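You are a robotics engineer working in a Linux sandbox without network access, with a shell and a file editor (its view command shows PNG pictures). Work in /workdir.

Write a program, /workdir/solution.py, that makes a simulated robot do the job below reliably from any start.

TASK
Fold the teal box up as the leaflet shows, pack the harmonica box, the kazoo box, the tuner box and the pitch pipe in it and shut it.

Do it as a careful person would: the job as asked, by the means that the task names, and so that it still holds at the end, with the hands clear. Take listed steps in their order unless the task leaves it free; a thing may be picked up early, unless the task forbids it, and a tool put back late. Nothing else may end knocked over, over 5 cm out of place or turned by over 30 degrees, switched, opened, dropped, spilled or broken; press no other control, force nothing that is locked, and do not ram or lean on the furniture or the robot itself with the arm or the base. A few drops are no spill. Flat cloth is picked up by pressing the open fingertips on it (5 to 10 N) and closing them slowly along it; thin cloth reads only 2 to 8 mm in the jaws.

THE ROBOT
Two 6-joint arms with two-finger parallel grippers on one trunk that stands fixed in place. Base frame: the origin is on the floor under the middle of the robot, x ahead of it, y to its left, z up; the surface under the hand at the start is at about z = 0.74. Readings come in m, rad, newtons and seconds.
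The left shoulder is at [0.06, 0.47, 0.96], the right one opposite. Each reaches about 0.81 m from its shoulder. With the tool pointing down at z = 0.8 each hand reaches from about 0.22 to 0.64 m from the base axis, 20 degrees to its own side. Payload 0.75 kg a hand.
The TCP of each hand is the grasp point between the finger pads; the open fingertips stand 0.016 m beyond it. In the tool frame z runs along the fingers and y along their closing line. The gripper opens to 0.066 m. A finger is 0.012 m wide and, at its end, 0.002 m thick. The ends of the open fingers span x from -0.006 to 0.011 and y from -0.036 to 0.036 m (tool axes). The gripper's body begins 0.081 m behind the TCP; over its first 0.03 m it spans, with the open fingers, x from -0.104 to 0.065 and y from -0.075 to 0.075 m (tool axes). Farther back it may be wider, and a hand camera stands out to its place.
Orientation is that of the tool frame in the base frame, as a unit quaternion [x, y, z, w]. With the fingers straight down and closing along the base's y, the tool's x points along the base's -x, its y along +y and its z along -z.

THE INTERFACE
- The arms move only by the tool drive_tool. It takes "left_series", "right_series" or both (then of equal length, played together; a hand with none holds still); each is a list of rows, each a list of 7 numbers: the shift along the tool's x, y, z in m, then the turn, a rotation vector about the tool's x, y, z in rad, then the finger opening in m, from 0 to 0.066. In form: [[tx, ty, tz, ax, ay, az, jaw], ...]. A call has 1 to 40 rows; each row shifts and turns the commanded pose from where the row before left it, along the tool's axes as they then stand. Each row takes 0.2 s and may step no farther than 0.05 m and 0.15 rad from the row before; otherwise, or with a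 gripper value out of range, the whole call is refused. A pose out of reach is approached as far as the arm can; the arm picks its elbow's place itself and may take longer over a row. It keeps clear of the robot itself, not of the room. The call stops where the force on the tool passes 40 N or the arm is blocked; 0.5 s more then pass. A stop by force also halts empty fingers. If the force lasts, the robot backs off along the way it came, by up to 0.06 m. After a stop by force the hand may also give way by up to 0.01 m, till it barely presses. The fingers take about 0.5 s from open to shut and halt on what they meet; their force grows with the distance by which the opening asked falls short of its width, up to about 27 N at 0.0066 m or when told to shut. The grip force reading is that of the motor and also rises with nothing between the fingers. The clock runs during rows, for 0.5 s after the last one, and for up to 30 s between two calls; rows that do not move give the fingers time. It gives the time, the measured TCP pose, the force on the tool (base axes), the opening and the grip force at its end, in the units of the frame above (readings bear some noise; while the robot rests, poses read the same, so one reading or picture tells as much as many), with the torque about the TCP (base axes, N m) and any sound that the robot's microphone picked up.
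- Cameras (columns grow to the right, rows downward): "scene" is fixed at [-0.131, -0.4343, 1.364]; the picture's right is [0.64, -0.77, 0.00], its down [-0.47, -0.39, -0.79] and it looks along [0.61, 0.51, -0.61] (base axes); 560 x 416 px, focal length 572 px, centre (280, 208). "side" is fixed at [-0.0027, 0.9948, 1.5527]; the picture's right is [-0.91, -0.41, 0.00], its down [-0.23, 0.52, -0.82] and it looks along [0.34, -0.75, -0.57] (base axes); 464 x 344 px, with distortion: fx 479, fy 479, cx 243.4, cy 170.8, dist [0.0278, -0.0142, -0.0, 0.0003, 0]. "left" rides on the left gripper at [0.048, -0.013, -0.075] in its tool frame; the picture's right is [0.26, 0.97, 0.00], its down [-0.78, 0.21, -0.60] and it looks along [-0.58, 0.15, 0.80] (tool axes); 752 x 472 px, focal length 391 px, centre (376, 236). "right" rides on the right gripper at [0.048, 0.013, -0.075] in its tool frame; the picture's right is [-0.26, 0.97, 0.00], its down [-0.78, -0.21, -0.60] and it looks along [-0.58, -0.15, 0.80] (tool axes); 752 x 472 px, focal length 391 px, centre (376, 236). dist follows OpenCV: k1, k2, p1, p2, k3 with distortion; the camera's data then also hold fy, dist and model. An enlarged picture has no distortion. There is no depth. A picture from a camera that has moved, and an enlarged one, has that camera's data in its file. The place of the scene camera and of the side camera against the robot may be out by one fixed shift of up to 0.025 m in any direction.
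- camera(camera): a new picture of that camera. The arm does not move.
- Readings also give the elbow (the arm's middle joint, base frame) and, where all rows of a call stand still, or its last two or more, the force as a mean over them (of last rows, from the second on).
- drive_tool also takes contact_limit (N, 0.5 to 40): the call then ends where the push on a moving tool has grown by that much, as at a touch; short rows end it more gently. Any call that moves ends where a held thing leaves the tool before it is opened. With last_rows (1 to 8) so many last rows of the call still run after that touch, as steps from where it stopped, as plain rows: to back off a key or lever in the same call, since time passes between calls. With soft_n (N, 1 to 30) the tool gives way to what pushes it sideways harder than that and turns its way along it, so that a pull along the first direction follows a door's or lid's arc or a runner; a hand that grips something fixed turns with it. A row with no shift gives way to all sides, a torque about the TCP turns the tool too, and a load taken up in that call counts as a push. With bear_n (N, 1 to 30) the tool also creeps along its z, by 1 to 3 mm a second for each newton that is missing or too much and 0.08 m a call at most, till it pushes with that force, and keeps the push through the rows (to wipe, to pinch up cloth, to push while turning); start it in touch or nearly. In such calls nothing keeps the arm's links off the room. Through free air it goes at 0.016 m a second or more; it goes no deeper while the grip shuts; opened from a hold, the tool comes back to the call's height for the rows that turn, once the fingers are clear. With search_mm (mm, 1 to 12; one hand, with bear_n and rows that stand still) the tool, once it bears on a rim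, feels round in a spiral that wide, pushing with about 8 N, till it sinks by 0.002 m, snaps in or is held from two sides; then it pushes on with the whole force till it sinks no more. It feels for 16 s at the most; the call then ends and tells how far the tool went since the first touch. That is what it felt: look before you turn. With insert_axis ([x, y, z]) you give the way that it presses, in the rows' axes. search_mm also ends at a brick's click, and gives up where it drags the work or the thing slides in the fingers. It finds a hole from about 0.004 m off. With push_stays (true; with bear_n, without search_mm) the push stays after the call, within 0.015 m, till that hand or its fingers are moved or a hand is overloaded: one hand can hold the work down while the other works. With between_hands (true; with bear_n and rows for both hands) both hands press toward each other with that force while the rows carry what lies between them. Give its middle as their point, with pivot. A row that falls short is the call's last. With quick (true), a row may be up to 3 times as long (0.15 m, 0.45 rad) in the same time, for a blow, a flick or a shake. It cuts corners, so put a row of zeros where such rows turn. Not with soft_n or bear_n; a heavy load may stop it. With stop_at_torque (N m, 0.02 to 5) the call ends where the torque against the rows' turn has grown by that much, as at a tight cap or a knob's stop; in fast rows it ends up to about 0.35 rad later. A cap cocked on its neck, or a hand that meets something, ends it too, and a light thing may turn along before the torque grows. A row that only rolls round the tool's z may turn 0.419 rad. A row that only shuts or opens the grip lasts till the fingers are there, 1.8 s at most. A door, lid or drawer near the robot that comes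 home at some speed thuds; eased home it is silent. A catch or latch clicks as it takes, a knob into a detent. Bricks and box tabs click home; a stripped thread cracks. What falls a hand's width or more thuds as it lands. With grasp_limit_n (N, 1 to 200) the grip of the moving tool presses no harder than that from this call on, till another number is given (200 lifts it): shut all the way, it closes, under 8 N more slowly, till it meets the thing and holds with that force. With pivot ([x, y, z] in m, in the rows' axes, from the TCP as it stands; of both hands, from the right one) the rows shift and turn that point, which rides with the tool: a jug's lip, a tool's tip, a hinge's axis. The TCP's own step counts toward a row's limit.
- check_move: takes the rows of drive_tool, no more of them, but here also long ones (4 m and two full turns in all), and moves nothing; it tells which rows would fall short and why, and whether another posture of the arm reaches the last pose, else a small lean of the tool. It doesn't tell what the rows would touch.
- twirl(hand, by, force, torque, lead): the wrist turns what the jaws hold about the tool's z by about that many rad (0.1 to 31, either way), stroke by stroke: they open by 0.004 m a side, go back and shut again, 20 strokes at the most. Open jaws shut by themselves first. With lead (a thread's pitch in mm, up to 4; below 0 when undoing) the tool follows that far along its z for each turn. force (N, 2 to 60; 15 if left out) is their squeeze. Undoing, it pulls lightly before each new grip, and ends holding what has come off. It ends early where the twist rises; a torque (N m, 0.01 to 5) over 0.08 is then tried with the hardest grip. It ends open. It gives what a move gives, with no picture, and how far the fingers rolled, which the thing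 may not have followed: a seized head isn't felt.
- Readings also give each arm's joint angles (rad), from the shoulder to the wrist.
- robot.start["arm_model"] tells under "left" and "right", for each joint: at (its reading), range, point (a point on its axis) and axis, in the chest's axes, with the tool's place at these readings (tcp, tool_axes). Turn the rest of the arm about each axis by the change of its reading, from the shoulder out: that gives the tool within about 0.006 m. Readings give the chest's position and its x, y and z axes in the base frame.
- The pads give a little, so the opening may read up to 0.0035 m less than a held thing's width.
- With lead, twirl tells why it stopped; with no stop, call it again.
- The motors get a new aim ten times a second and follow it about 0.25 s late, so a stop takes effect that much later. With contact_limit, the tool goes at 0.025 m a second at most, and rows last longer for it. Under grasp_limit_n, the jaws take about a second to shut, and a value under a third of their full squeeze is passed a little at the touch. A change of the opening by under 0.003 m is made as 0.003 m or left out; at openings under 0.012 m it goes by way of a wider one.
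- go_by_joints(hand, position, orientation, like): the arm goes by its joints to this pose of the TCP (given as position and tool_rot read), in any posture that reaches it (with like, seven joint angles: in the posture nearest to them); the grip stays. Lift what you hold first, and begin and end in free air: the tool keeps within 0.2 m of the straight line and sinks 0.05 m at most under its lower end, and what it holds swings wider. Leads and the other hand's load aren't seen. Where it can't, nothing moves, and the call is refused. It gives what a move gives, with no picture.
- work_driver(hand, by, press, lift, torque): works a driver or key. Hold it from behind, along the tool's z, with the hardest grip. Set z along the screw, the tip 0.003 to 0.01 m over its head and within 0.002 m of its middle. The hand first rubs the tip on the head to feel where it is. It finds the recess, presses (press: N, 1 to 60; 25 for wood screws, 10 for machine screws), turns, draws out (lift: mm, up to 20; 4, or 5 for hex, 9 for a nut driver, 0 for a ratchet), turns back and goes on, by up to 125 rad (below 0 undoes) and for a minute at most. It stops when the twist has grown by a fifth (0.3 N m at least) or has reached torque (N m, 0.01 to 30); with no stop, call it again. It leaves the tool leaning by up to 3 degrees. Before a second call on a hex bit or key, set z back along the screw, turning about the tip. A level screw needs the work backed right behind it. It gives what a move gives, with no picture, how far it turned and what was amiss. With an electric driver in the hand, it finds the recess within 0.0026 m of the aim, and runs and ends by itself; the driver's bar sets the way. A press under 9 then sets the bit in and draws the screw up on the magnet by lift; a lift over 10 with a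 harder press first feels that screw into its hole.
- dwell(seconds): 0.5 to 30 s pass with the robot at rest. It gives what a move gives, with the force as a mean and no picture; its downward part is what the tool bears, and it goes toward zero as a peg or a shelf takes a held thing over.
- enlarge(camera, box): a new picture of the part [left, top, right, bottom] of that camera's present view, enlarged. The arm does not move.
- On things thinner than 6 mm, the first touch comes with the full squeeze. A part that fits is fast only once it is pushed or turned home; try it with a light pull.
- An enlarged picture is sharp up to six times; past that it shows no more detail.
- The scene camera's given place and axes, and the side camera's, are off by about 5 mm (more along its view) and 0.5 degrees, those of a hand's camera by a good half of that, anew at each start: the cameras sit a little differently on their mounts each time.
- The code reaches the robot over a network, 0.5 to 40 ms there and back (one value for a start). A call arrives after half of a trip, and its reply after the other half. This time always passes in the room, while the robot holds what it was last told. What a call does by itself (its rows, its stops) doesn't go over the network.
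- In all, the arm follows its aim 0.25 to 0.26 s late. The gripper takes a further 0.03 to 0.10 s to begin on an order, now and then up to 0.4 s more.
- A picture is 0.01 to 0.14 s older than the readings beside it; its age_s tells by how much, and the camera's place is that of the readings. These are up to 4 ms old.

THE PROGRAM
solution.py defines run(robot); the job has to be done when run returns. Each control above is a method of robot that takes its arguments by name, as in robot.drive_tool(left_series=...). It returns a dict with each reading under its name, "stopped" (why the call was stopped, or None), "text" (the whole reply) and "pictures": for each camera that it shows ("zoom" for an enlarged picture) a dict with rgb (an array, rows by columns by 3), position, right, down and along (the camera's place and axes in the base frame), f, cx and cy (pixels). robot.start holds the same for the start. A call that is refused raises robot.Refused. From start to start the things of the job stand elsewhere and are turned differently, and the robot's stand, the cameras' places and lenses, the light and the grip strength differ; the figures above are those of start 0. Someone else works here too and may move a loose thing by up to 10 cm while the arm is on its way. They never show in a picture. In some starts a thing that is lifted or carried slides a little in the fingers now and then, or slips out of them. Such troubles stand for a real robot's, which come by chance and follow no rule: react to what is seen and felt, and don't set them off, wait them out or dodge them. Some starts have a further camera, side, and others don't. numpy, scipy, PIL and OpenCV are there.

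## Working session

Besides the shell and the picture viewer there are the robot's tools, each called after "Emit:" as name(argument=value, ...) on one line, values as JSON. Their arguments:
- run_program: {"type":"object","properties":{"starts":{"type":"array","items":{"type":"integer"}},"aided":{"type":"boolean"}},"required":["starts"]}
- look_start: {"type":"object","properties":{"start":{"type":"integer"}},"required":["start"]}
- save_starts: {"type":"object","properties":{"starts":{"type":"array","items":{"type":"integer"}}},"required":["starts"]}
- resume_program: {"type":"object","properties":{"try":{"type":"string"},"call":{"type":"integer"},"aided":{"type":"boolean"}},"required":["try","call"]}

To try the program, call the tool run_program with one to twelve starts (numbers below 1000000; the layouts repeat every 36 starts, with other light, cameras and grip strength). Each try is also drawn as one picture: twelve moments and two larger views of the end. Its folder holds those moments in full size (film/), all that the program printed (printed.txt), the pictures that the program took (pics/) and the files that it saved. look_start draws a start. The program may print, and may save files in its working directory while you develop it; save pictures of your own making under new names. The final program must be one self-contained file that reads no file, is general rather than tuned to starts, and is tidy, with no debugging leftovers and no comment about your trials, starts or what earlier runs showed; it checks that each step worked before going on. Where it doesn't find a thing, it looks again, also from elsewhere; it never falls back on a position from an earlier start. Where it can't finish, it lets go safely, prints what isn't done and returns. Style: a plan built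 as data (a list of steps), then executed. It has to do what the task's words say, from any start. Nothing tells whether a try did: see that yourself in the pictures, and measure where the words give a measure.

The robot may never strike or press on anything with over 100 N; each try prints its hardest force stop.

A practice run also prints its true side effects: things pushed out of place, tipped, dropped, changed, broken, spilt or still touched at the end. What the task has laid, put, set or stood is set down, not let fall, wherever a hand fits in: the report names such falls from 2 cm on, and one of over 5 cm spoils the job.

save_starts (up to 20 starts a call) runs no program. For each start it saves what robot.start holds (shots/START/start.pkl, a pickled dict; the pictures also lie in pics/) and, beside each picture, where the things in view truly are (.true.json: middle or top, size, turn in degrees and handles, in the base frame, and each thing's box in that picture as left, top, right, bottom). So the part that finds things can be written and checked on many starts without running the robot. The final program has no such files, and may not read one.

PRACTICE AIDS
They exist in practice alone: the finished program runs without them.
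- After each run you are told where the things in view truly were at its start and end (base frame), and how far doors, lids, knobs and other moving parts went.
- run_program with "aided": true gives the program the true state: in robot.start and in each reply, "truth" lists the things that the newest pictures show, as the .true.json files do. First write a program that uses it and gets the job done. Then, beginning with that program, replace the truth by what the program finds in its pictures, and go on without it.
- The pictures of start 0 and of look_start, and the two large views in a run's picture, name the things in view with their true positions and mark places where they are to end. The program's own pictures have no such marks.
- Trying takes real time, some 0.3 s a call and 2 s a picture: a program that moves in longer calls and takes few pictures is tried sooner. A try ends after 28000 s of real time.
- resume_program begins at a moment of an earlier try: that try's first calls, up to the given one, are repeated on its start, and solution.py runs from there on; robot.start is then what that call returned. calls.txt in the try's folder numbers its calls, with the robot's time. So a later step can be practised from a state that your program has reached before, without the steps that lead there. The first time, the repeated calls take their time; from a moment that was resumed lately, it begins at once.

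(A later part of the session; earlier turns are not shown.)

Emit:
run_program(starts=[1,43,48,49,52,53,2,10,11,14,15,18], aided=true)

```text
start 1: the program ran to its end; ended at 1339 s after 1457 calls; force stops 2, the hardest at 40 N; side effects: none; picture: runs/050_start1/film.png
truly, at the start (base frame, m): teal box middle [0.447, 0.097, 0.741], turned 31.0 degrees; harmonica box middle [0.436, -0.191, 0.759], turned -112.0 degrees; teal box inside top [0.446, 0.098, 0.743], turned 31.0 degrees; kazoo box middle [0.504, -0.216, 0.759], turned -109.0 degrees; tuner box middle [0.365, -0.165, 0.759], turned -115.0 degrees; pitch pipe middle [0.577, -0.243, 0.757], turned -110.0 degrees; teal box left side middle [0.343, 0.035, 0.741], turned to 0.0 degrees (shut 90.0, open 0.0); teal box left back ear middle [0.293, 0.122, 0.741], turned to 0.0 degrees (shut 90.0, open 0.0); goods board middle [0.473, -0.205, 0.744], turned -110.0 degrees; teal box left front ear middle [0.395, -0.053, 0.741], turned to -0.0 degrees (shut 90.0, open 0.0); teal box left lid wing middle [0.251, 0.212, 0.741], turned to 0.0 degrees (shut 90.0, open 0.0); teal box back wall middle [0.396, 0.184, 0.741], turned to -0.0 degrees (shut 90.0, open 0.0); teal box front wall middle [0.498, 0.01, 0.741], turned to -0.0 degrees (shut 90.0, open 0.0); teal box lid middle [0.348, 0.266, 0.741], turned to -0.0 degrees (shut 90.0, open 0.0); teal box wall top middle [0.512, -0.014, 0.741], turned to -0.0 degrees (shut 90.0, open 0.0); teal box inner wall middle [0.526, -0.037, 0.741], turned to -0.0 degrees (shut 90.0, open 0.0)
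truly, at the end (base frame, m): teal box middle [0.357, 0.084, 0.741], turned -20.0 degrees; harmonica box middle [0.407, 0.068, 0.754], turned -109.0 degrees; kazoo box middle [0.363, 0.085, 0.754], turned -110.0 degrees; tuner box middle [0.324, 0.127, 0.754], turned -109.0 degrees; pitch pipe middle [0.304, 0.071, 0.752], turned -64.0 degrees; goods board middle [0.473, -0.205, 0.744], turned -110.0 degrees; recorder foot joint middle [0.38, 0.58, 0.762], turned -90.0 degrees; teal box left back ear middle [0.316, 0.176, 0.766], turned to 89.6 degrees (shut 90.0, open 0.0); recorder middle joint middle [0.317, 0.655, 0.76], turned -90.0 degrees; teal box wall top middle [0.332, 0.014, 0.789], turned to 92.0 degrees (shut 90.0, open 0.0); teal box right front ear middle [0.396, -0.008, 0.766], turned to 89.6 degrees (shut 90.0, open 0.0); teal box front wall middle [0.331, 0.011, 0.766], turned to 89.4 degrees (shut 90.0, open 0.0); recorder rest middle [0.35, 0.655, 0.746], turned -90.0 degrees; teal box inner wall middle [0.334, 0.018, 0.766], turned to 87.1 degrees (shut 90.0, open 0.0); teal box lid flap middle [0.335, 0.021, 0.763], turned to 87.5 degrees (shut 90.0, open 0.0); teal box back wall middle [0.382, 0.156, 0.766], turned to 90.0 degrees (shut 90.0, open 0.0)
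truly, parts that move: teal box left side turns from 90 (shut) to 0 (open) degrees: 0 at the start, 0 to 146.8 on the way, 89.5 at the end; teal box left back ear turns from 90 (shut) to 0 (open) degrees: 0 at the start, -20.6 to 172 on the way, 89.6 at the end; teal box left front ear turns from 90 (shut) to 0 (open) degrees: -0 at the start, -20.4 to 145.3 on the way, 89.6 at the end; teal box left lid wing turns from 90 (shut) to 0 (open) degrees: 0 at the start, 0 to 166.7 on the way, 89.7 at the end; teal box back wall turns from 90 (shut) to 0 (open) degrees: -0 at the start, -1.1 to 90.5 on the way, 90 at the end; teal box front wall turns from 90 (shut) to 0 (open) degrees: -0 at the start, -3.7 to 92 on the way, 89.4 at the end; teal box lid turns from 90 (shut) to 0 (open) degrees: -0 at the start, -0.3 to 92.7 on the way, 92.7 at the end; teal box wall top turns from 90 (shut) to 0 (open) degrees: -0 at the start, -0.1 to 96.9 on the way, 92 at the end

start 43: the program ran to its end; ended at 1292 s after 1382 calls; force stops 2, the hardest at 40 N; side effects: none; picture: runs/050_start43/film.png
truly, at the start (base frame, m): teal box middle [0.395, 0.158, 0.741], turned -20.0 degrees; harmonica box middle [0.379, -0.142, 0.759], turned -110.0 degrees; teal box inside top [0.396, 0.159, 0.743], turned -20.0 degrees; kazoo box middle [0.448, -0.164, 0.759], turned -107.0 degrees; tuner box middle [0.308, -0.119, 0.759], turned -113.0 degrees; pitch pipe middle [0.522, -0.188, 0.757], turned -108.0 degrees; teal box front wall middle [0.36, 0.063, 0.741], turned to -0.0 degrees (shut 90.0, open 0.0); teal box wall top middle [0.351, 0.037, 0.741], turned to -0.0 degrees (shut 90.0, open 0.0); teal box left front ear middle [0.247, 0.104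, 0.741], turned to -0.0 degrees (shut 90.0, open 0.0); teal box left side middle [0.282, 0.2, 0.741], turned to 0.0 degrees (shut 90.0, open 0.0); teal box inner wall middle [0.341, 0.012, 0.741], turned to 0.0 degrees (shut 90.0, open 0.0); goods board middle [0.417, -0.154, 0.744], turned -108.0 degrees; teal box back wall middle [0.43, 0.252, 0.741], turned to -0.0 degrees (shut 90.0, open 0.0); teal box right front ear middle [0.473, 0.02, 0.741], turned to -0.0 degrees (shut 90.0, open 0.0); teal box right side middle [0.508, 0.116, 0.741], turned to 0.0 degrees (shut 90.0, open 0.0); teal box left back ear middle [0.317, 0.294, 0.741], turned to 0.0 degrees (shut 90.0, open 0.0)
truly, at the end (base frame, m): teal box middle [0.353, 0.085, 0.741], turned -19.0 degrees; harmonica box middle [0.406, 0.069, 0.754], turned -108.0 degrees; teal box inside top [0.353, 0.087, 0.743], turned -19.0 degrees; kazoo box middle [0.36, 0.087, 0.754], turned -109.0 degrees; tuner box middle [0.32, 0.127, 0.754], turned -108.0 degrees; pitch pipe middle [0.299, 0.069, 0.752], turned -68.0 degrees; goods board middle [0.417, -0.154, 0.744], turned -108.0 degrees; recorder foot joint middle [0.33, 0.63, 0.762], turned -90.0 degrees; teal box wall top middle [0.329, 0.015, 0.789], turned to 93.0 degrees (shut 90.0, open 0.0); teal box left back ear middle [0.31, 0.177, 0.766], turned to 89.5 degrees (shut 90.0, open 0.0); teal box front wall middle [0.328, 0.012, 0.766], turned to 89.4 degrees (shut 90.0, open 0.0); teal box inner wall middle [0.33, 0.019, 0.766], turned to 86.2 degrees (shut 90.0, open 0.0); teal box lid flap middle [0.332, 0.023, 0.763], turned to 86.4 degrees (shut 90.0, open 0.0); teal box back wall middle [0.378, 0.158, 0.766], turned to 89.1 degrees (shut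 90.0, open 0.0); recorder middle joint middle [0.267, 0.705, 0.76], turned -90.0 degrees; recorder rest middle [0.3, 0.705, 0.746], turned -90.0 degrees
truly, parts that move: teal box front wall turns from 90 (shut) to 0 (open) degrees: -0 at the start, -3.7 to 92.4 on the way, 89.4 at the end; teal box wall top turns from 90 (shut) to 0 (open) degrees: -0 at the start, -0.2 to 95.1 on the way, 93 at the end; teal box left front ear turns from 90 (shut) to 0 (open) degrees: -0 at the start, -5.9 to 146.3 on the way, 89.6 at the end; teal box left side turns from 90 (shut) to 0 (open) degrees: 0 at the start, 0 to 138 on the way, 89.5 at the end; teal box inner wall turns from 90 (shut) to 0 (open) degrees: 0 at the start, -0.7 to 110.4 on the way, 86.2 at the end; teal box back wall turns from 90 (shut) to 0 (open) degrees: -0 at the start, -1.1 to 90.5 on the way, 89.1 at the end; teal box right front ear turns from 90 (shut) to 0 (open) degrees: -0 at the start, -26 to 146 on the way, 89.6 at the end; teal box right side turns from 90 (shut) to 0 (open) degrees: 0 at the start, 0 to 147 on the way, 89.5 at the end

start 48: the program ran to its end; ended at 1402 s after 1535 calls; force stops 8, the hardest at 46 N; side effects: none; picture: runs/050_start48/film.png
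truly, at the start (base frame, m): teal box middle [0.378, 0.239, 0.741], turned -8.0 degrees; harmonica box middle [0.461, -0.059, 0.759], turned -179.0 degrees; teal box inside top [0.378, 0.241, 0.743], turned -8.0 degrees; kazoo box middle [0.464, -0.132, 0.759], turned -176.0 degrees; tuner box middle [0.458, 0.016, 0.759], turned 178.0 degrees; pitch pipe middle [0.468, -0.209, 0.757], turned -177.0 degrees; teal box front wall middle [0.364, 0.139, 0.741], turned to -0.0 degrees (shut 90.0, open 0.0); teal box wall top middle [0.36, 0.112, 0.741], turned to -0.0 degrees (shut 90.0, open 0.0); teal box inner wall middle [0.357, 0.086, 0.741], turned to -0.0 degrees (shut 90.0, open 0.0); teal box right front ear middle [0.483, 0.121, 0.741], turned to -0.0 degrees (shut 90.0, open 0.0); teal box right side middle [0.498, 0.222, 0.741], turned to 0.0 degrees (shut 90.0, open 0.0); teal box left front ear middle [0.245, 0.155, 0.741], turned to -0.0 degrees (shut 90.0, open 0.0); teal box left side middle [0.259, 0.256, 0.741], turned to 0.0 degrees (shut 90.0, open 0.0); teal box back wall middle [0.392, 0.339, 0.741], turned to -0.0 degrees (shut 90.0, open 0.0); teal box right back ear middle [0.512, 0.321, 0.741], turned to 0.0 degrees (shut 90.0, open 0.0); teal box left back ear middle [0.273, 0.355, 0.741], turned to 0.0 degrees (shut 90.0, open 0.0)
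truly, at the end (base frame, m): teal box middle [0.336, 0.185, 0.741], turned -15.0 degrees; harmonica box middle [0.384, 0.176, 0.754], turned -105.0 degrees; teal box inside top [0.336, 0.187, 0.743], turned -15.0 degrees; kazoo box middle [0.464, -0.132, 0.759], turned -176.0 degrees; tuner box middle [0.458, 0.016, 0.759], turned 178.0 degrees; pitch pipe middle [0.468, -0.209, 0.757], turned -177.0 degrees; teal box lid flap middle [0.4, 0.423, 0.853], turned to 55.2 degrees (shut 90.0, open 0.0); teal box left lid wing middle [0.293, 0.379, 0.817], turned to 89.7 degrees (shut 90.0, open 0.0); teal box lid middle [0.383, 0.36, 0.799], turned to -0.7 degrees (shut 90.0, open 0.0); teal box right lid wing middle [0.469, 0.331, 0.817], turned to 94.7 degrees (shut 90.0, open 0.0); teal box left back ear middle [0.288, 0.276, 0.766], turned to 86.0 degrees (shut 90.0, open 0.0); teal box back wall middle [0.361, 0.28, 0.753], turned to 29.3 degrees (shut 90.0, open 0.0); goods board middle [0.463, -0.099, 0.744], turned -177.0 degrees; teal box left side middle [0.243, 0.21, 0.766], turned to 89.8 degrees (shut 90.0, open 0.0); teal box right back ear middle [0.423, 0.239, 0.766], turned to 87.2 degrees (shut 90.0, open 0.0); recorder foot joint middle [0.28, 0.68, 0.762], turned -90.0 degrees
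truly, parts that move: teal box front wall turns from 90 (shut) to 0 (open) degrees: -0 at the start, -5.4 to 92.4 on the way, 89.4 at the end; teal box wall top turns from 90 (shut) to 0 (open) degrees: -0 at the start, -0.1 to 97.9 on the way, 93.2 at the end; teal box inner wall turns from 90 (shut) to 0 (open) degrees: -0 at the start, -0 to 107.8 on the way, 85.9 at the end; teal box right front ear turns from 90 (shut) to 0 (open) degrees: -0 at the start, -16.8 to 147 on the way, 89.6 at the end; teal box right side turns from 90 (shut) to 0 (open) degrees: 0 at the start, 0 to 144.9 on the way, 89.8 at the end; teal box left front ear turns from 90 (shut) to 0 (open) degrees: -0 at the start, -23.7 to 145.9 on the way, 89.6 at the end; teal box left side turns from 90 (shut) to 0 (open) degrees: 0 at the start, 0 to 147.9 on the way, 89.8 at the end; teal box back wall turns from 90 (shut) to 0 (open) degrees: -0 at the start, -1 to 29.6 on the way, 29.3 at the end

start 49: the program ran to its end; ended at 1366 s after 1470 calls; force stops 3, the hardest at 42 N; side effects: none; picture: runs/050_start49/film.png
truly, at the start (base frame, m): teal box middle [0.501, 0.277, 0.741], turned 28.0 degrees; harmonica box middle [0.498, -0.054, 0.759], turned 106.0 degrees; teal box inside top [0.5, 0.279, 0.743], turned 28.0 degrees; kazoo box middle [0.428, -0.076, 0.759], turned 109.0 degrees; tuner box middle [0.57, -0.032, 0.759], turned 103.0 degrees; pitch pipe middle [0.355, -0.099, 0.757], turned 107.0 degrees; goods board middle [0.46, -0.066, 0.744], turned 107.0 degrees; teal box left front ear middle [0.443, 0.13, 0.741], turned to -0.0 degrees (shut 90.0, open 0.0); teal box left side middle [0.395, 0.22, 0.741], turned to 0.0 degrees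 (shut 90.0, open 0.0); teal box left back ear middle [0.347, 0.308, 0.741], turned to 0.0 degrees (shut 90.0, open 0.0); teal box left lid wing middle [0.309, 0.4, 0.741], turned to 0.0 degrees (shut 90.0, open 0.0); teal box inner wall middle [0.574, 0.141, 0.741], turned to -0.0 degrees (shut 90.0, open 0.0); teal box back wall middle [0.453, 0.366, 0.741], turned to -0.0 degrees (shut 90.0, open 0.0); teal box front wall middle [0.549, 0.188, 0.741], turned to -0.0 degrees (shut 90.0, open 0.0); teal box wall top middle [0.562, 0.164, 0.741], turned to -0.0 degrees (shut 90.0, open 0.0); teal box lid middle [0.408, 0.45, 0.741], turned to 0.0 degrees (shut 90.0, open 0.0)
truly, at the end (base frame, m): teal box middle [0.35, 0.101, 0.741], turned -21.0 degrees; harmonica box middle [0.4, 0.082, 0.754], turned 69.0 degrees; teal box inside top [0.351, 0.102, 0.743], turned -21.0 degrees; kazoo box middle [0.362, 0.097, 0.754], turned 69.0 degrees; tuner box middle [0.318, 0.144, 0.754], turned 71.0 degrees; pitch pipe middle [0.295, 0.086, 0.752], turned 125.0 degrees; teal box left back ear middle [0.311, 0.194, 0.766], turned to 89.6 degrees (shut 90.0, open 0.0); goods board middle [0.46, -0.066, 0.744], turned 107.0 degrees; teal box back wall middle [0.377, 0.173, 0.766], turned to 89.7 degrees (shut 90.0, open 0.0); teal box right front ear middle [0.388, 0.008, 0.766], turned to 89.6 degrees (shut 90.0, open 0.0); teal box wall top middle [0.324, 0.032, 0.789], turned to 91.5 degrees (shut 90.0, open 0.0); recorder foot joint middle [0.38, 0.68, 0.762], turned -90.0 degrees; teal box front wall middle [0.323, 0.029, 0.766], turned to 89.4 degrees (shut 90.0, open 0.0); teal box inner wall middle [0.326, 0.036, 0.766], turned to 87.7 degrees (shut 90.0, open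 0.0); teal box left lid wing middle [0.266, 0.136, 0.768], turned to 93.8 degrees (shut 90.0, open 0.0); teal box left side middle [0.26, 0.135, 0.766], turned to 89.5 degrees (shut 90.0, open 0.0)
truly, parts that move: teal box left front ear turns from 90 (shut) to 0 (open) degrees: -0 at the start, -21.9 to 146.6 on the way, 89.6 at the end; teal box left side turns from 90 (shut) to 0 (open) degrees: 0 at the start, 0 to 147.3 on the way, 89.5 at the end; teal box left back ear turns from 90 (shut) to 0 (open) degrees: 0 at the start, -22.1 to 169.3 on the way, 89.6 at the end; teal box left lid wing turns from 90 (shut) to 0 (open) degrees: 0 at the start, 0 to 167.3 on the way, 93.8 at the end; teal box inner wall turns from 90 (shut) to 0 (open) degrees: -0 at the start, -0 to 110.3 on the way, 87.7 at the end; teal box back wall turns from 90 (shut) to 0 (open) degrees: -0 at the start, -1.1 to 90.5 on the way, 89.7 at the end; teal box front wall turns from 90 (shut) to 0 (open) degrees: -0 at the start, -4.6 to 92.5 on the way, 89.4 at the end; teal box wall top turns from 90 (shut) to 0 (open) degrees: -0 at the start, -0.2 to 93.4 on the way, 91.5 at the end

start 52: the program ran to its end; ended at 1359 s after 1459 calls; force stops 2, the hardest at 43 N; side effects: none; picture: runs/050_start52/film.png
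truly, at the start (base frame, m): teal box middle [0.358, 0.197, 0.741], turned 19.0 degrees; harmonica box middle [0.4, -0.103, 0.759], turned -79.0 degrees; teal box inside top [0.357, 0.199, 0.743], turned 19.0 degrees; kazoo box middle [0.471, -0.086, 0.759], turned -76.0 degrees; tuner box middle [0.327, -0.119, 0.759], turned -82.0 degrees; pitch pipe middle [0.546, -0.069, 0.757], turned -77.0 degrees; teal box left side middle [0.244, 0.157, 0.741], turned to 0.0 degrees (shut 90.0, open 0.0); teal box front wall middle [0.391, 0.102, 0.741], turned to -0.0 degrees (shut 90.0, open 0.0); teal box left front ear middle [0.278, 0.061, 0.741], turned to -0.0 degrees (shut 90.0, open 0.0); teal box back wall middle [0.324, 0.292, 0.741], turned to -0.0 degrees (shut 90.0, open 0.0); teal box left back ear middle [0.211, 0.252, 0.741], turned to 0.0 degrees (shut 90.0, open 0.0); teal box wall top middle [0.4, 0.076, 0.741], turned to -0.0 degrees (shut 90.0, open 0.0); teal box inner wall middle [0.409, 0.051, 0.741], turned to -0.0 degrees (shut 90.0, open 0.0); teal box right side middle [0.471, 0.237, 0.741], turned to 0.0 degrees (shut 90.0, open 0.0); goods board middle [0.439, -0.094, 0.744], turned -77.0 degrees; teal box right front ear middle [0.505, 0.141, 0.741], turned to -0.0 degrees (shut 90.0, open 0.0)
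truly, at the end (base frame, m): teal box middle [0.359, 0.082, 0.741], turned -20.0 degrees; harmonica box middle [0.41, 0.065, 0.754], turned -110.0 degrees; kazoo box middle [0.367, 0.078, 0.754], turned -106.0 degrees; tuner box middle [0.327, 0.127, 0.754], turned -110.0 degrees; pitch pipe middle [0.309, 0.07, 0.752], turned -46.0 degrees; goods board middle [0.439, -0.094, 0.744], turned -77.0 degrees; recorder foot joint middle [0.33, 0.63, 0.762], turned -90.0 degrees; teal box wall top middle [0.334, 0.013, 0.789], turned to 92.7 degrees (shut 90.0, open 0.0); teal box right front ear middle [0.398, -0.01, 0.766], turned to 89.6 degrees (shut 90.0, open 0.0); teal box front wall middle [0.333, 0.009, 0.766], turned to 89.4 degrees (shut 90.0, open 0.0); teal box inner wall middle [0.336, 0.016, 0.766], turned to 86.4 degrees (shut 90.0, open 0.0); teal box lid flap middle [0.337, 0.02, 0.763], turned to 86.4 degrees (shut 90.0, open 0.0); teal box back wall middle [0.385, 0.154, 0.766], turned to 89.1 degrees (shut 90.0, open 0.0); teal box left front ear middle [0.271, 0.035, 0.766], turned to 89.6 degrees (shut 90.0, open 0.0); recorder middle joint middle [0.267, 0.705, 0.76], turned -90.0 degrees; teal box left lid wing middle [0.274, 0.116, 0.768], turned to 90.9 degrees (shut 90.0, open 0.0)
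truly, parts that move: teal box left side turns from 90 (shut) to 0 (open) degrees: 0 at the start, 0 to 146.6 on the way, 89.5 at the end; teal box front wall turns from 90 (shut) to 0 (open) degrees: -0 at the start, -4 to 92.3 on the way, 89.4 at the end; teal box left front ear turns from 90 (shut) to 0 (open) degrees: -0 at the start, -19.6 to 146 on the way, 89.6 at the end; teal box back wall turns from 90 (shut) to 0 (open) degrees: -0 at the start, -0.9 to 90.5 on the way, 89.1 at the end; teal box left back ear turns from 90 (shut) to 0 (open) degrees: 0 at the start, -19.7 to 170.5 on the way, 89.5 at the end; teal box wall top turns from 90 (shut) to 0 (open) degrees: -0 at the start, -0.1 to 94.6 on the way, 92.7 at the end; teal box inner wall turns from 90 (shut) to 0 (open) degrees: -0 at the start, -1.4 to 110.7 on the way, 86.4 at the end; teal box right side turns from 90 (shut) to 0 (open) degrees: 0 at the start, 0 to 147 on the way, 89.5 at the end

start 53: the program ran to its end; ended at 1731 s after 1917 calls; force stops 11, the hardest at 40 N; side effects: none; picture: runs/050_start53/film.png
truly, at the start (base frame, m): teal box middle [0.37, 0.276, 0.741], turned -1.0 degrees; harmonica box middle [0.386, -0.05, 0.759], turned -116.0 degrees; teal box inside top [0.37, 0.278, 0.743], turned -1.0 degrees; kazoo box middle [0.452, -0.08, 0.759], turned -113.0 degrees; tuner box middle [0.317, -0.019, 0.759], turned -119.0 degrees; pitch pipe middle [0.522, -0.111, 0.757], turned -114.0 degrees; teal box front wall middle [0.369, 0.175, 0.741], turned to -0.0 degrees (shut 90.0, open 0.0); teal box back wall middle [0.371, 0.377, 0.741], turned to -0.0 degrees (shut 90.0, open 0.0); teal box right side middle [0.491, 0.275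, 0.741], turned to 0.0 degrees (shut 90.0, open 0.0); teal box wall top middle [0.369, 0.148, 0.741], turned to -0.0 degrees (shut 90.0, open 0.0); teal box left side middle [0.249, 0.277, 0.741], turned to 0.0 degrees (shut 90.0, open 0.0); teal box right front ear middle [0.49, 0.173, 0.741], turned to -0.0 degrees (shut 90.0, open 0.0); teal box right back ear middle [0.491, 0.375, 0.741], turned to 0.0 degrees (shut 90.0, open 0.0); teal box inner wall middle [0.368, 0.121, 0.741], turned to 0.0 degrees (shut 90.0, open 0.0); teal box left front ear middle [0.248, 0.175, 0.741], turned to -0.0 degrees (shut 90.0, open 0.0); teal box left back ear middle [0.25, 0.378, 0.741], turned to 0.0 degrees (shut 90.0, open 0.0)
truly, at the end (base frame, m): teal box middle [0.357, 0.121, 0.741], turned -18.0 degrees; harmonica box middle [0.406, 0.092, 0.754], turned -107.0 degrees; teal box inside top [0.357, 0.122, 0.743], turned -18.0 degrees; kazoo box middle [0.367, 0.125, 0.754], turned -108.0 degrees; tuner box middle [0.324, 0.168, 0.754], turned -109.0 degrees; teal box left back ear middle [0.313, 0.212, 0.766], turned to 89.3 degrees (shut 90.0, open 0.0); goods board middle [0.422, -0.067, 0.744], turned -114.0 degrees; teal box back wall middle [0.381, 0.195, 0.766], turned to 86.7 degrees (shut 90.0, open 0.0); teal box left lid wing middle [0.27, 0.152, 0.781], turned to 88.2 degrees (shut 90.0, open 0.0); teal box left side middle [0.265, 0.15, 0.766], turned to 89.5 degrees (shut 90.0, open 0.0); teal box lid middle [0.359, 0.129, 0.798], turned to 86.0 degrees (shut 90.0, open 0.0); teal box wall top middle [0.334, 0.051, 0.789], turned to 92.5 degrees (shut 90.0, open 0.0); teal box right back ear middle [0.446, 0.17, 0.766], turned to 89.3 degrees (shut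 90.0, open 0.0); teal box right front ear middle [0.399, 0.03, 0.766], turned to 89.6 degrees (shut 90.0, open 0.0); teal box front wall middle [0.333, 0.048, 0.766], turned to 89.4 degrees (shut 90.0, open 0.0); teal box lid flap middle [0.337, 0.059, 0.788], turned to 91.1 degrees (shut 90.0, open 0.0)
truly, parts that move: teal box front wall turns from 90 (shut) to 0 (open) degrees: -0 at the start, -4.9 to 91.9 on the way, 89.4 at the end; teal box back wall turns from 90 (shut) to 0 (open) degrees: -0 at the start, -1.3 to 90.5 on the way, 86.7 at the end; teal box right side turns from 90 (shut) to 0 (open) degrees: 0 at the start, 0 to 146.5 on the way, 89.5 at the end; teal box wall top turns from 90 (shut) to 0 (open) degrees: -0 at the start, -0.1 to 97.2 on the way, 92.5 at the end; teal box left side turns from 90 (shut) to 0 (open) degrees: 0 at the start, 0 to 149 on the way, 89.5 at the end; teal box right front ear turns from 90 (shut) to 0 (open) degrees: -0 at the start, -20.7 to 145.8 on the way, 89.6 at the end; teal box right back ear turns from 90 (shut) to 0 (open) degrees: 0 at the start, -20.9 to 171.8 on the way, 89.3 at the end; teal box inner wall turns from 90 (shut) to 0 (open) degrees: 0 at the start, -0.5 to 110.6 on the way, 86.7 at the end

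start 2: the program ran to its end; ended at 1365 s after 1495 calls; force stops 3, the hardest at 40 N; side effects: none; picture: runs/050_start2/film.png
truly, at the start (base frame, m): teal box middle [0.399, 0.106, 0.741], turned 19.0 degrees; harmonica box middle [0.383, -0.19, 0.759], turned -88.0 degrees; teal box inside top [0.398, 0.107, 0.743], turned 19.0 degrees; kazoo box middle [0.456, -0.186, 0.759], turned -85.0 degrees; tuner box middle [0.309, -0.195, 0.759], turned -91.0 degrees; pitch pipe middle [0.533, -0.181, 0.757], turned -86.0 degrees; goods board middle [0.423, -0.188, 0.744], turned -86.0 degrees; teal box left side middle [0.285, 0.066, 0.741], turned to 0.0 degrees (shut 90.0, open 0.0); teal box left front ear middle [0.318, -0.031, 0.741], turned to -0.0 degrees (shut 90.0, open 0.0); teal box left back ear middle [0.252, 0.161, 0.741], turned to 0.0 degrees (shut 90.0, open 0.0); teal box inner wall middle [0.449, -0.041, 0.741], turned to -0.0 degrees (shut 90.0, open 0.0); teal box front wall middle [0.432, 0.01, 0.741], turned to -0.0 degrees (shut 90.0, open 0.0); teal box wall top middle [0.441, -0.016, 0.741], turned to -0.0 degrees (shut 90.0, open 0.0); teal box back wall middle [0.366, 0.201, 0.741], turned to -0.0 degrees (shut 90.0, open 0.0); teal box left lid wing middle [0.229, 0.258, 0.741], turned to 0.0 degrees (shut 90.0, open 0.0); teal box lid middle [0.334, 0.291, 0.741], turned to 0.0 degrees (shut 90.0, open 0.0)
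truly, at the end (base frame, m): teal box middle [0.359, 0.086, 0.741], turned -19.0 degrees; harmonica box middle [0.412, 0.072, 0.754], turned -109.0 degrees; kazoo box middle [0.367, 0.085, 0.754], turned -108.0 degrees; tuner box middle [0.325, 0.129, 0.754], turned -110.0 degrees; pitch pipe middle [0.306, 0.072, 0.752], turned -53.0 degrees; goods board middle [0.423, -0.188, 0.744], turned -86.0 degrees; recorder foot joint middle [0.329, 0.542, 0.763], turned -90.0 degrees; recorder middle joint middle [0.266, 0.617, 0.76], turned -90.0 degrees; recorder rest middle [0.299, 0.618, 0.746], turned -90.0 degrees; recorder head joint middle [0.328, 0.659, 0.763], turned -90.0 degrees; teal box left back ear middle [0.318, 0.179, 0.766], turned to 89.4 degrees (shut 90.0, open 0.0); teal box wall top middle [0.335, 0.017, 0.789], turned to 93.9 degrees (shut 90.0, open 0.0); teal box right front ear middle [0.399, -0.005, 0.766], turned to 89.6 degrees (shut 90.0, open 0.0); teal box front wall middle [0.334, 0.014, 0.766], turned to 89.4 degrees (shut 90.0, open 0.0); teal box inner wall middle [0.336, 0.02, 0.765], turned to 85.3 degrees (shut 90.0, open 0.0); teal box lid flap middle [0.338, 0.025, 0.763], turned to 84.8 degrees (shut 90.0, open 0.0)
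truly, parts that move: teal box left side turns from 90 (shut) to 0 (open) degrees: 0 at the start, 0 to 144.8 on the way, 89.7 at the end; teal box left front ear turns from 90 (shut) to 0 (open) degrees: -0 at the start, -16.3 to 145 on the way, 89.6 at the end; teal box left back ear turns from 90 (shut) to 0 (open) degrees: 0 at the start, -16.5 to 171.2 on the way, 89.4 at the end; teal box inner wall turns from 90 (shut) to 0 (open) degrees: -0 at the start, -1.2 to 109.3 on the way, 85.3 at the end; teal box front wall turns from 90 (shut) to 0 (open) degrees: -0 at the start, -4 to 92.7 on the way, 89.4 at the end; teal box wall top turns from 90 (shut) to 0 (open) degrees: -0 at the start, -0 to 97.7 on the way, 93.9 at the end; teal box back wall turns from 90 (shut) to 0 (open) degrees: -0 at the start, -1.1 to 90.5 on the way, 87.7 at the end; teal box left lid wing turns from 90 (shut) to 0 (open) degrees: 0 at the start, 0 to 162.6 on the way, 88.6 at the end

start 10: the program ran to its end; ended at 1360 s after 1486 calls; force stops 7, the hardest at 46 N; side effects: none; picture: runs/050_start10/film.png
truly, at the start (base frame, m): teal box middle [0.354, 0.142, 0.741], turned -11.0 degrees; harmonica box middle [0.426, -0.177, 0.759], turned 67.0 degrees; teal box inside top [0.354, 0.144, 0.743], turned -11.0 degrees; kazoo box middle [0.358, -0.15, 0.759], turned 70.0 degrees; tuner box middle [0.496, -0.205, 0.759], turned 64.0 degrees; pitch pipe middle [0.287, -0.121, 0.757], turned 68.0 degrees; teal box front wall middle [0.334, 0.043, 0.741], turned to -0.0 degrees (shut 90.0, open 0.0); teal box wall top middle [0.329, 0.016, 0.741], turned to -0.0 degrees (shut 90.0, open 0.0); teal box inner wall middle [0.324, -0.01, 0.741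], turned to 0.0 degrees (shut 90.0, open 0.0); teal box left front ear middle [0.216, 0.065, 0.741], turned to -0.0 degrees (shut 90.0, open 0.0); teal box right front ear middle [0.452, 0.018, 0.741], turned to -0.0 degrees (shut 90.0, open 0.0); teal box left side middle [0.236, 0.165, 0.741], turned to 0.0 degrees (shut 90.0, open 0.0); teal box right side middle [0.472, 0.119, 0.741], turned to 0.0 degrees (shut 90.0, open 0.0); goods board middle [0.389, -0.162, 0.744], turned 68.0 degrees; teal box back wall middle [0.374, 0.241, 0.741], turned to -0.0 degrees (shut 90.0, open 0.0); teal box left back ear middle [0.255, 0.264, 0.741], turned to 0.0 degrees (shut 90.0, open 0.0)
truly, at the end (base frame, m): teal box middle [0.345, 0.085, 0.741], turned -21.0 degrees; teal box inside top [0.345, 0.087, 0.743], turned -21.0 degrees; kazoo box middle [0.351, 0.083, 0.754], turned 68.0 degrees; tuner box middle [0.309, 0.129, 0.754], turned 69.0 degrees; pitch pipe middle [0.29, 0.072, 0.752], turned 80.0 degrees; goods board middle [0.389, -0.162, 0.744], turned 68.0 degrees; recorder foot joint middle [0.33, 0.63, 0.762], turned -90.0 degrees; teal box left back ear middle [0.307, 0.179, 0.766], turned to 89.4 degrees (shut 90.0, open 0.0); teal box wall top middle [0.318, 0.017, 0.789], turned to 94.4 degrees (shut 90.0, open 0.0); teal box right front ear middle [0.381, -0.008, 0.766], turned to 89.6 degrees (shut 90.0, open 0.0); teal box front wall middle [0.317, 0.014, 0.766], turned to 89.4 degrees (shut 90.0, open 0.0); teal box inner wall middle [0.319, 0.021, 0.765], turned to 84.7 degrees (shut 90.0, open 0.0); teal box lid flap middle [0.321, 0.025, 0.766], turned to 85.6 degrees (shut 90.0, open 0.0); teal box back wall middle [0.373, 0.158, 0.766],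 turned to 87.5 degrees (shut 90.0, open 0.0); teal box left lid wing middle [0.261, 0.123, 0.769], turned to 92.0 degrees (shut 90.0, open 0.0); recorder middle joint middle [0.267, 0.705, 0.76], turned -90.0 degrees
truly, parts that move: teal box front wall turns from 90 (shut) to 0 (open) degrees: -0 at the start, -5.5 to 92.7 on the way, 89.4 at the end; teal box wall top turns from 90 (shut) to 0 (open) degrees: -0 at the start, -0 to 97.2 on the way, 94.4 at the end; teal box inner wall turns from 90 (shut) to 0 (open) degrees: 0 at the start, -0.6 to 110.2 on the way, 84.7 at the end; teal box left front ear turns from 90 (shut) to 0 (open) degrees: -0 at the start, -18.7 to 146.7 on the way, 89.6 at the end; teal box right front ear turns from 90 (shut) to 0 (open) degrees: -0 at the start, -17.6 to 145.2 on the way, 89.6 at the end; teal box left side turns from 90 (shut) to 0 (open) degrees: 0 at the start, 0 to 146 on the way, 89.7 at the end; teal box right side turns from 90 (shut) to 0 (open) degrees: 0 at the start, 0 to 145.5 on the way, 89.8 at the end; teal box back wall turns from 90 (shut) to 0 (open) degrees: -0 at the start, -1 to 90.5 on the way, 87.5 at the end

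start 11: the program ran to its end; ended at 749 s after 769 calls; force stops 0; side effects: none; picture: runs/050_start11/film.png
truly, at the start (base frame, m): teal box middle [0.447, 0.222, 0.741], turned 38.0 degrees; harmonica box middle [0.464, -0.114, 0.759], turned 104.0 degrees; teal box inside top [0.445, 0.223, 0.743], turned 38.0 degrees; kazoo box middle [0.393, -0.134, 0.759], turned 107.0 degrees; tuner box middle [0.536, -0.094, 0.759], turned 101.0 degrees; pitch pipe middle [0.319, -0.154, 0.757], turned 105.0 degrees; teal box left side middle [0.352, 0.147, 0.741], turned to 0.0 degrees (shut 90.0, open 0.0); teal box left front ear middle [0.416, 0.067, 0.741], turned to -0.0 degrees (shut 90.0, open 0.0); teal box left back ear middle [0.29, 0.225, 0.741], turned to 0.0 degrees (shut 90.0, open 0.0); teal box front wall middle [0.509, 0.143, 0.741], turned to -0.0 degrees (shut 90.0, open 0.0); teal box back wall middle [0.384, 0.301, 0.741], turned to -0.0 degrees (shut 90.0, open 0.0); teal box wall top middle [0.526, 0.121, 0.741], turned to -0.0 degrees (shut 90.0, open 0.0); teal box inner wall middle [0.543, 0.1, 0.741], turned to -0.0 degrees (shut 90.0, open 0.0); goods board middle [0.425, -0.125, 0.744], turned 105.0 degrees; teal box right side middle [0.541, 0.297, 0.741], turned to 0.0 degrees (shut 90.0, open 0.0); teal box left lid wing middle [0.236, 0.309, 0.741], turned to 0.0 degrees (shut 90.0, open 0.0)
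truly, at the end (base frame, m): teal box middle [0.454, 0.334, 0.751], turned -13.0 degrees; harmonica box middle [0.464, -0.114, 0.759], turned 104.0 degrees; teal box inside top [0.454, 0.336, 0.753], turned -13.0 degrees; kazoo box middle [0.393, -0.134, 0.759], turned 107.0 degrees; tuner box middle [0.536, -0.094, 0.759], turned 101.0 degrees; pitch pipe middle [0.319, -0.154, 0.757], turned 105.0 degrees; teal box left back ear middle [0.375, 0.452, 0.787], turned to -6.1 degrees (shut 90.0, open 0.0); teal box left side middle [0.355, 0.355, 0.775], turned to 80.7 degrees (shut 90.0, open 0.0); teal box left front ear middle [0.365, 0.272, 0.769], turned to 80.0 degrees (shut 90.0, open 0.0); goods board middle [0.425, -0.125, 0.744], turned 105.0 degrees; teal box left lid wing middle [0.392, 0.551, 0.757], turned to -0.6 degrees (shut 90.0, open 0.0); teal box back wall middle [0.477, 0.431, 0.765], turned to 3.3 degrees (shut 90.0, open 0.0); teal box inner wall middle [0.432, 0.245, 0.794], turned to 71.3 degrees (shut 90.0, open 0.0); teal box wall top middle [0.428, 0.226, 0.778], turned to 32.7 degrees (shut 90.0, open 0.0); teal box front wall middle [0.432, 0.243, 0.758], turned to 51.4 degrees (shut 90.0, open 0.0); teal box lid middle [0.498, 0.523, 0.758], turned to -19.7 degrees (shut 90.0, open 0.0)
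truly, parts that move: teal box left side turns from 90 (shut) to 0 (open) degrees: 0 at the start, 0 to 144.8 on the way, 80.7 at the end; teal box left front ear turns from 90 (shut) to 0 (open) degrees: -0 at the start, -16 to 146.6 on the way, 80 at the end; teal box left back ear turns from 90 (shut) to 0 (open) degrees: 0 at the start, -16.2 to 0.1 on the way, -6.1 at the end; teal box front wall turns from 90 (shut) to 0 (open) degrees: -0 at the start, -4 to 94.6 on the way, 51.4 at the end; teal box back wall turns from 90 (shut) to 0 (open) degrees: -0 at the start, -3.2 to 3.7 on the way, 3.3 at the end; teal box wall top turns from 90 (shut) to 0 (open) degrees: -0 at the start, -0.1 to 60.4 on the way, 32.7 at the end; teal box inner wall turns from 90 (shut) to 0 (open) degrees: -0 at the start, -0 to 121.6 on the way, 71.3 at the end; teal box right side turns from 90 (shut) to 0 (open) degrees: 0 at the start, 0 to 148.8 on the way, 85.5 at the end

start 14: the program ran to its end; ended at 1350 s after 1464 calls; force stops 1, the hardest at 40 N; side effects: none; picture: runs/050_start14/film.png
truly, at the start (base frame, m): teal box middle [0.47, 0.192, 0.741], turned -30.0 degrees; harmonica box middle [0.394, -0.121, 0.759], turned -76.0 degrees; teal box inside top [0.471, 0.193, 0.743], turned -30.0 degrees; kazoo box middle [0.465, -0.102, 0.759], turned -73.0 degrees; tuner box middle [0.322, -0.142, 0.759], turned -79.0 degrees; pitch pipe middle [0.539, -0.081, 0.757], turned -74.0 degrees; goods board middle [0.433, -0.111, 0.744], turned -74.0 degrees; teal box inner wall middle [0.392, 0.058, 0.741], turned to 0.0 degrees (shut 90.0, open 0.0); teal box wall top middle [0.405, 0.081, 0.741], turned to -0.0 degrees (shut 90.0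, open 0.0); teal box left front ear middle [0.314, 0.165, 0.741], turned to -0.0 degrees (shut 90.0, open 0.0); teal box front wall middle [0.419, 0.105, 0.741], turned to -0.0 degrees (shut 90.0, open 0.0); teal box right front ear middle [0.522, 0.043, 0.741], turned to -0.0 degrees (shut 90.0, open 0.0); teal box left side middle [0.366, 0.253, 0.741], turned to 0.0 degrees (shut 90.0, open 0.0); teal box left back ear middle [0.417, 0.339, 0.741], turned to 0.0 degrees (shut 90.0, open 0.0); teal box right side middle [0.574, 0.131, 0.741], turned to 0.0 degrees (shut 90.0, open 0.0); teal box back wall middle [0.521, 0.279, 0.741], turned to -0.0 degrees (shut 90.0, open 0.0)
truly, at the end (base frame, m): teal box middle [0.361, 0.083, 0.741], turned -21.0 degrees; harmonica box middle [0.412, 0.067, 0.754], turned -111.0 degrees; teal box inside top [0.362, 0.085, 0.743], turned -21.0 degrees; kazoo box middle [0.368, 0.082, 0.754], turned -111.0 degrees; tuner box middle [0.329, 0.127, 0.754], turned -111.0 degrees; pitch pipe middle [0.306, 0.068, 0.752], turned -43.0 degrees; goods board middle [0.433, -0.111, 0.744], turned -74.0 degrees; teal box wall top middle [0.335, 0.015, 0.789], turned to 92.0 degrees (shut 90.0, open 0.0); teal box left back ear middle [0.322, 0.177, 0.766], turned to 89.5 degrees (shut 90.0, open 0.0); teal box right front ear middle [0.398, -0.009, 0.766], turned to 89.6 degrees (shut 90.0, open 0.0); teal box front wall middle [0.334, 0.012, 0.766], turned to 89.4 degrees (shut 90.0, open 0.0); teal box inner wall middle [0.336, 0.018, 0.766], turned to 87.2 degrees (shut 90.0, open 0.0); teal box lid flap middle [0.338, 0.022, 0.763], turned to 86.6 degrees (shut 90.0, open 0.0); recorder foot joint middle [0.379, 0.68, 0.762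], turned -90.0 degrees; teal box back wall middle [0.389, 0.155, 0.766], turned to 89.2 degrees (shut 90.0, open 0.0); teal box left front ear middle [0.272, 0.039, 0.766], turned to 89.6 degrees (shut 90.0, open 0.0)
truly, parts that move: teal box inner wall turns from 90 (shut) to 0 (open) degrees: 0 at the start, 0 to 110.5 on the way, 87.2 at the end; teal box wall top turns from 90 (shut) to 0 (open) degrees: -0 at the start, -0.1 to 97.2 on the way, 92 at the end; teal box left front ear turns from 90 (shut) to 0 (open) degrees: -0 at the start, -19.5 to 146.6 on the way, 89.6 at the end; teal box front wall turns from 90 (shut) to 0 (open) degrees: -0 at the start, -3.8 to 93.7 on the way, 89.4 at the end; teal box right front ear turns from 90 (shut) to 0 (open) degrees: -0 at the start, -26.3 to 145.6 on the way, 89.6 at the end; teal box left side turns from 90 (shut) to 0 (open) degrees: 0 at the start, 0 to 146.4 on the way, 89.5 at the end; teal box left back ear turns from 90 (shut) to 0 (open) degrees: 0 at the start, -19.7 to 172 on the way, 89.5 at the end; teal box right side turns from 90 (shut) to 0 (open) degrees: 0 at the start, 0 to 148.5 on the way, 89.5 at the end

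start 15: the program ran to its end; ended at 735 s after 788 calls; force stops 0; side effects: kit box is still touched; picture: runs/050_start15/film.png
truly, at the start (base frame, m): teal box middle [0.377, 0.128, 0.741], turned 8.0 degrees; harmonica box middle [0.392, -0.176, 0.759], turned -92.0 degrees; teal box inside top [0.376, 0.129, 0.743], turned 8.0 degrees; kazoo box middle [0.465, -0.176, 0.759], turned -89.0 degrees; tuner box middle [0.317, -0.175, 0.759], turned -95.0 degrees; pitch pipe middle [0.542, -0.177, 0.757], turned -91.0 degrees; goods board middle [0.432, -0.176, 0.744], turned -91.0 degrees; teal box front wall middle [0.392, 0.028, 0.741], turned to -0.0 degrees (shut 90.0, open 0.0); teal box wall top middle [0.396, 0.001, 0.741], turned to -0.0 degrees (shut 90.0, open 0.0); teal box left side middle [0.257, 0.11, 0.741], turned to 0.0 degrees (shut 90.0, open 0.0); teal box left front ear middle [0.273, 0.009, 0.741], turned to -0.0 degrees (shut 90.0, open 0.0); teal box inner wall middle [0.399, -0.026, 0.741], turned to 0.0 degrees (shut 90.0, open 0.0); teal box back wall middle [0.362, 0.227, 0.741], turned to -0.0 degrees (shut 90.0, open 0.0); teal box right side middle [0.496, 0.146, 0.741], turned to 0.0 degrees (shut 90.0, open 0.0); teal box right front ear middle [0.511, 0.044, 0.741], turned to -0.0 degrees (shut 90.0, open 0.0); teal box left back ear middle [0.243, 0.209, 0.741], turned to 0.0 degrees (shut 90.0, open 0.0)
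truly, at the end (base frame, m): teal box middle [0.125, 0.304, 0.874], turned -64.0 degrees; harmonica box middle [0.392, -0.176, 0.759], turned -92.0 degrees; teal box inside top [0.126, 0.305, 0.875], turned -64.0 degrees; kazoo box middle [0.465, -0.176, 0.759], turned -89.0 degrees; tuner box middle [0.317, -0.175, 0.759], turned -95.0 degrees; pitch pipe middle [0.542, -0.177, 0.757], turned -91.0 degrees; teal box left back ear middle [0.177, 0.43, 0.923], turned to 1.1 degrees (shut 90.0, open 0.0); teal box left lid wing middle [0.238, 0.498, 0.866], turned to 1.3 degrees (shut 90.0, open 0.0); teal box lid middle [0.281, 0.405, 0.823], turned to -21.7 degrees (shut 90.0, open 0.0); teal box back wall middle [0.212, 0.353, 0.861], turned to -1.3 degrees (shut 90.0, open 0.0); teal box lid flap middle [0.343, 0.457, 0.781], turned to 0.5 degrees (shut 90.0, open 0.0); teal box right back ear middle [0.26, 0.26, 0.841], turned to -10.0 degrees (shut 90.0, open 0.0); teal box left side middle [0.09, 0.382, 0.936], turned to 74.7 degrees (shut 90.0, open 0.0); teal box right lid wing middle [0.327, 0.316, 0.778], turned to 0.7 degrees (shut 90.0, open 0.0); goods board middle [0.432, -0.176, 0.744], turned -91.0 degrees; teal box right side middle [0.172, 0.216, 0.856], turned to 83.4 degrees (shut 90.0, open 0.0)
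truly, parts that move: teal box front wall turns from 90 (shut) to 0 (open) degrees: -0 at the start, -3.4 to 93.1 on the way, 51 at the end; teal box wall top turns from 90 (shut) to 0 (open) degrees: -0 at the start, -0.1 to 60.5 on the way, 32.9 at the end; teal box left side turns from 90 (shut) to 0 (open) degrees: 0 at the start, 0 to 146.3 on the way, 74.7 at the end; teal box left front ear turns from 90 (shut) to 0 (open) degrees: -0 at the start, -19.7 to 146.9 on the way, 77.8 at the end; teal box inner wall turns from 90 (shut) to 0 (open) degrees: 0 at the start, 0 to 121.7 on the way, 69.6 at the end; teal box back wall turns from 90 (shut) to 0 (open) degrees: -0 at the start, -3.4 to 1.9 on the way, -1.3 at the end; teal box right side turns from 90 (shut) to 0 (open) degrees: 0 at the start, 0 to 147.2 on the way, 83.4 at the end; teal box right front ear turns from 90 (shut) to 0 (open) degrees: -0 at the start, -25.2 to 146.2 on the way, 82.1 at the end

start 18: the program ran to its end; ended at 1412 s after 1553 calls; force stops 4, the hardest at 42 N; side effects: none; picture: runs/050_start18/film.png
truly, at the start (base frame, m): teal box middle [0.377, 0.196, 0.741], turned 31.0 degrees; harmonica box middle [0.384, -0.098, 0.759], turned -89.0 degrees; teal box inside top [0.376, 0.197, 0.743], turned 31.0 degrees; kazoo box middle [0.457, -0.095, 0.759], turned -86.0 degrees; tuner box middle [0.309, -0.102, 0.759], turned -92.0 degrees; pitch pipe middle [0.534, -0.091, 0.757], turned -87.0 degrees; teal box front wall middle [0.43, 0.109, 0.741], turned to -0.0 degrees (shut 90.0, open 0.0); teal box left side middle [0.274, 0.133, 0.741], turned to 0.0 degrees (shut 90.0, open 0.0); teal box back wall middle [0.325, 0.282, 0.741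], turned to -0.0 degrees (shut 90.0, open 0.0); teal box wall top middle [0.444, 0.086, 0.741], turned to -0.0 degrees (shut 90.0, open 0.0); teal box right side middle [0.481, 0.258, 0.741], turned to 0.0 degrees (shut 90.0, open 0.0); teal box left front ear middle [0.327, 0.046, 0.741], turned to -0.0 degrees (shut 90.0, open 0.0); teal box inner wall middle [0.458, 0.063, 0.741], turned to -0.0 degrees (shut 90.0, open 0.0); goods board middle [0.424, -0.096, 0.744], turned -87.0 degrees; teal box left back ear middle [0.222, 0.219, 0.741], turned to 0.0 degrees (shut 90.0, open 0.0); teal box right front ear middle [0.534, 0.17, 0.741], turned to -0.0 degrees (shut 90.0, open 0.0)
truly, at the end (base frame, m): teal box middle [0.356, 0.089, 0.741], turned -21.0 degrees; harmonica box middle [0.404, 0.07, 0.754], turned -111.0 degrees; teal box inside top [0.356, 0.09, 0.743], turned -21.0 degrees; kazoo box middle [0.361, 0.084, 0.754], turned -110.0 degrees; tuner box middle [0.324, 0.133, 0.754], turned -109.0 degrees; pitch pipe middle [0.301, 0.075, 0.752], turned -57.0 degrees; goods board middle [0.425, -0.096, 0.744], turned -87.0 degrees; teal box left back ear middle [0.316, 0.182, 0.766], turned to 89.6 degrees (shut 90.0, open 0.0); teal box wall top middle [0.33, 0.02, 0.789], turned to 91.6 degrees (shut 90.0, open 0.0); teal box right front ear middle [0.393, -0.004, 0.766], turned to 89.6 degrees (shut 90.0, open 0.0); recorder foot joint middle [0.329, 0.68, 0.762], turned -90.0 degrees; teal box front wall middle [0.329, 0.017, 0.766], turned to 89.4 degrees (shut 90.0, open 0.0); teal box inner wall middle [0.331, 0.023, 0.766], turned to 87.6 degrees (shut 90.0, open 0.0); teal box back wall middle [0.383, 0.16, 0.766], turned to 89.8 degrees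 (shut 90.0, open 0.0); teal box lid flap middle [0.333, 0.027, 0.763], turned to 87.4 degrees (shut 90.0, open 0.0); teal box left lid wing middle [0.271, 0.124, 0.768], turned to 90.9 degrees (shut 90.0, open 0.0)
truly, parts that move: teal box front wall turns from 90 (shut) to 0 (open) degrees: -0 at the start, -4.5 to 92 on the way, 89.4 at the end; teal box left side turns from 90 (shut) to 0 (open) degrees: 0 at the start, 0 to 144.9 on the way, 89.5 at the end; teal box back wall turns from 90 (shut) to 0 (open) degrees: -0 at the start, -1.6 to 90.5 on the way, 89.8 at the end; teal box wall top turns from 90 (shut) to 0 (open) degrees: -0 at the start, -0.1 to 94.4 on the way, 91.6 at the end; teal box right side turns from 90 (shut) to 0 (open) degrees: 0 at the start, 0 to 144.8 on the way, 89.5 at the end; teal box left front ear turns from 90 (shut) to 0 (open) degrees: -0 at the start, -16.4 to 146.5 on the way, 89.6 at the end; teal box inner wall turns from 90 (shut) to 0 (open) degrees: -0 at the start, -1.2 to 110.5 on the way, 87.6 at the end; teal box left back ear turns from 90 (shut) to 0 (open) degrees: 0 at the start, -16.5 to 172 on the way, 89.6 at the end
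```

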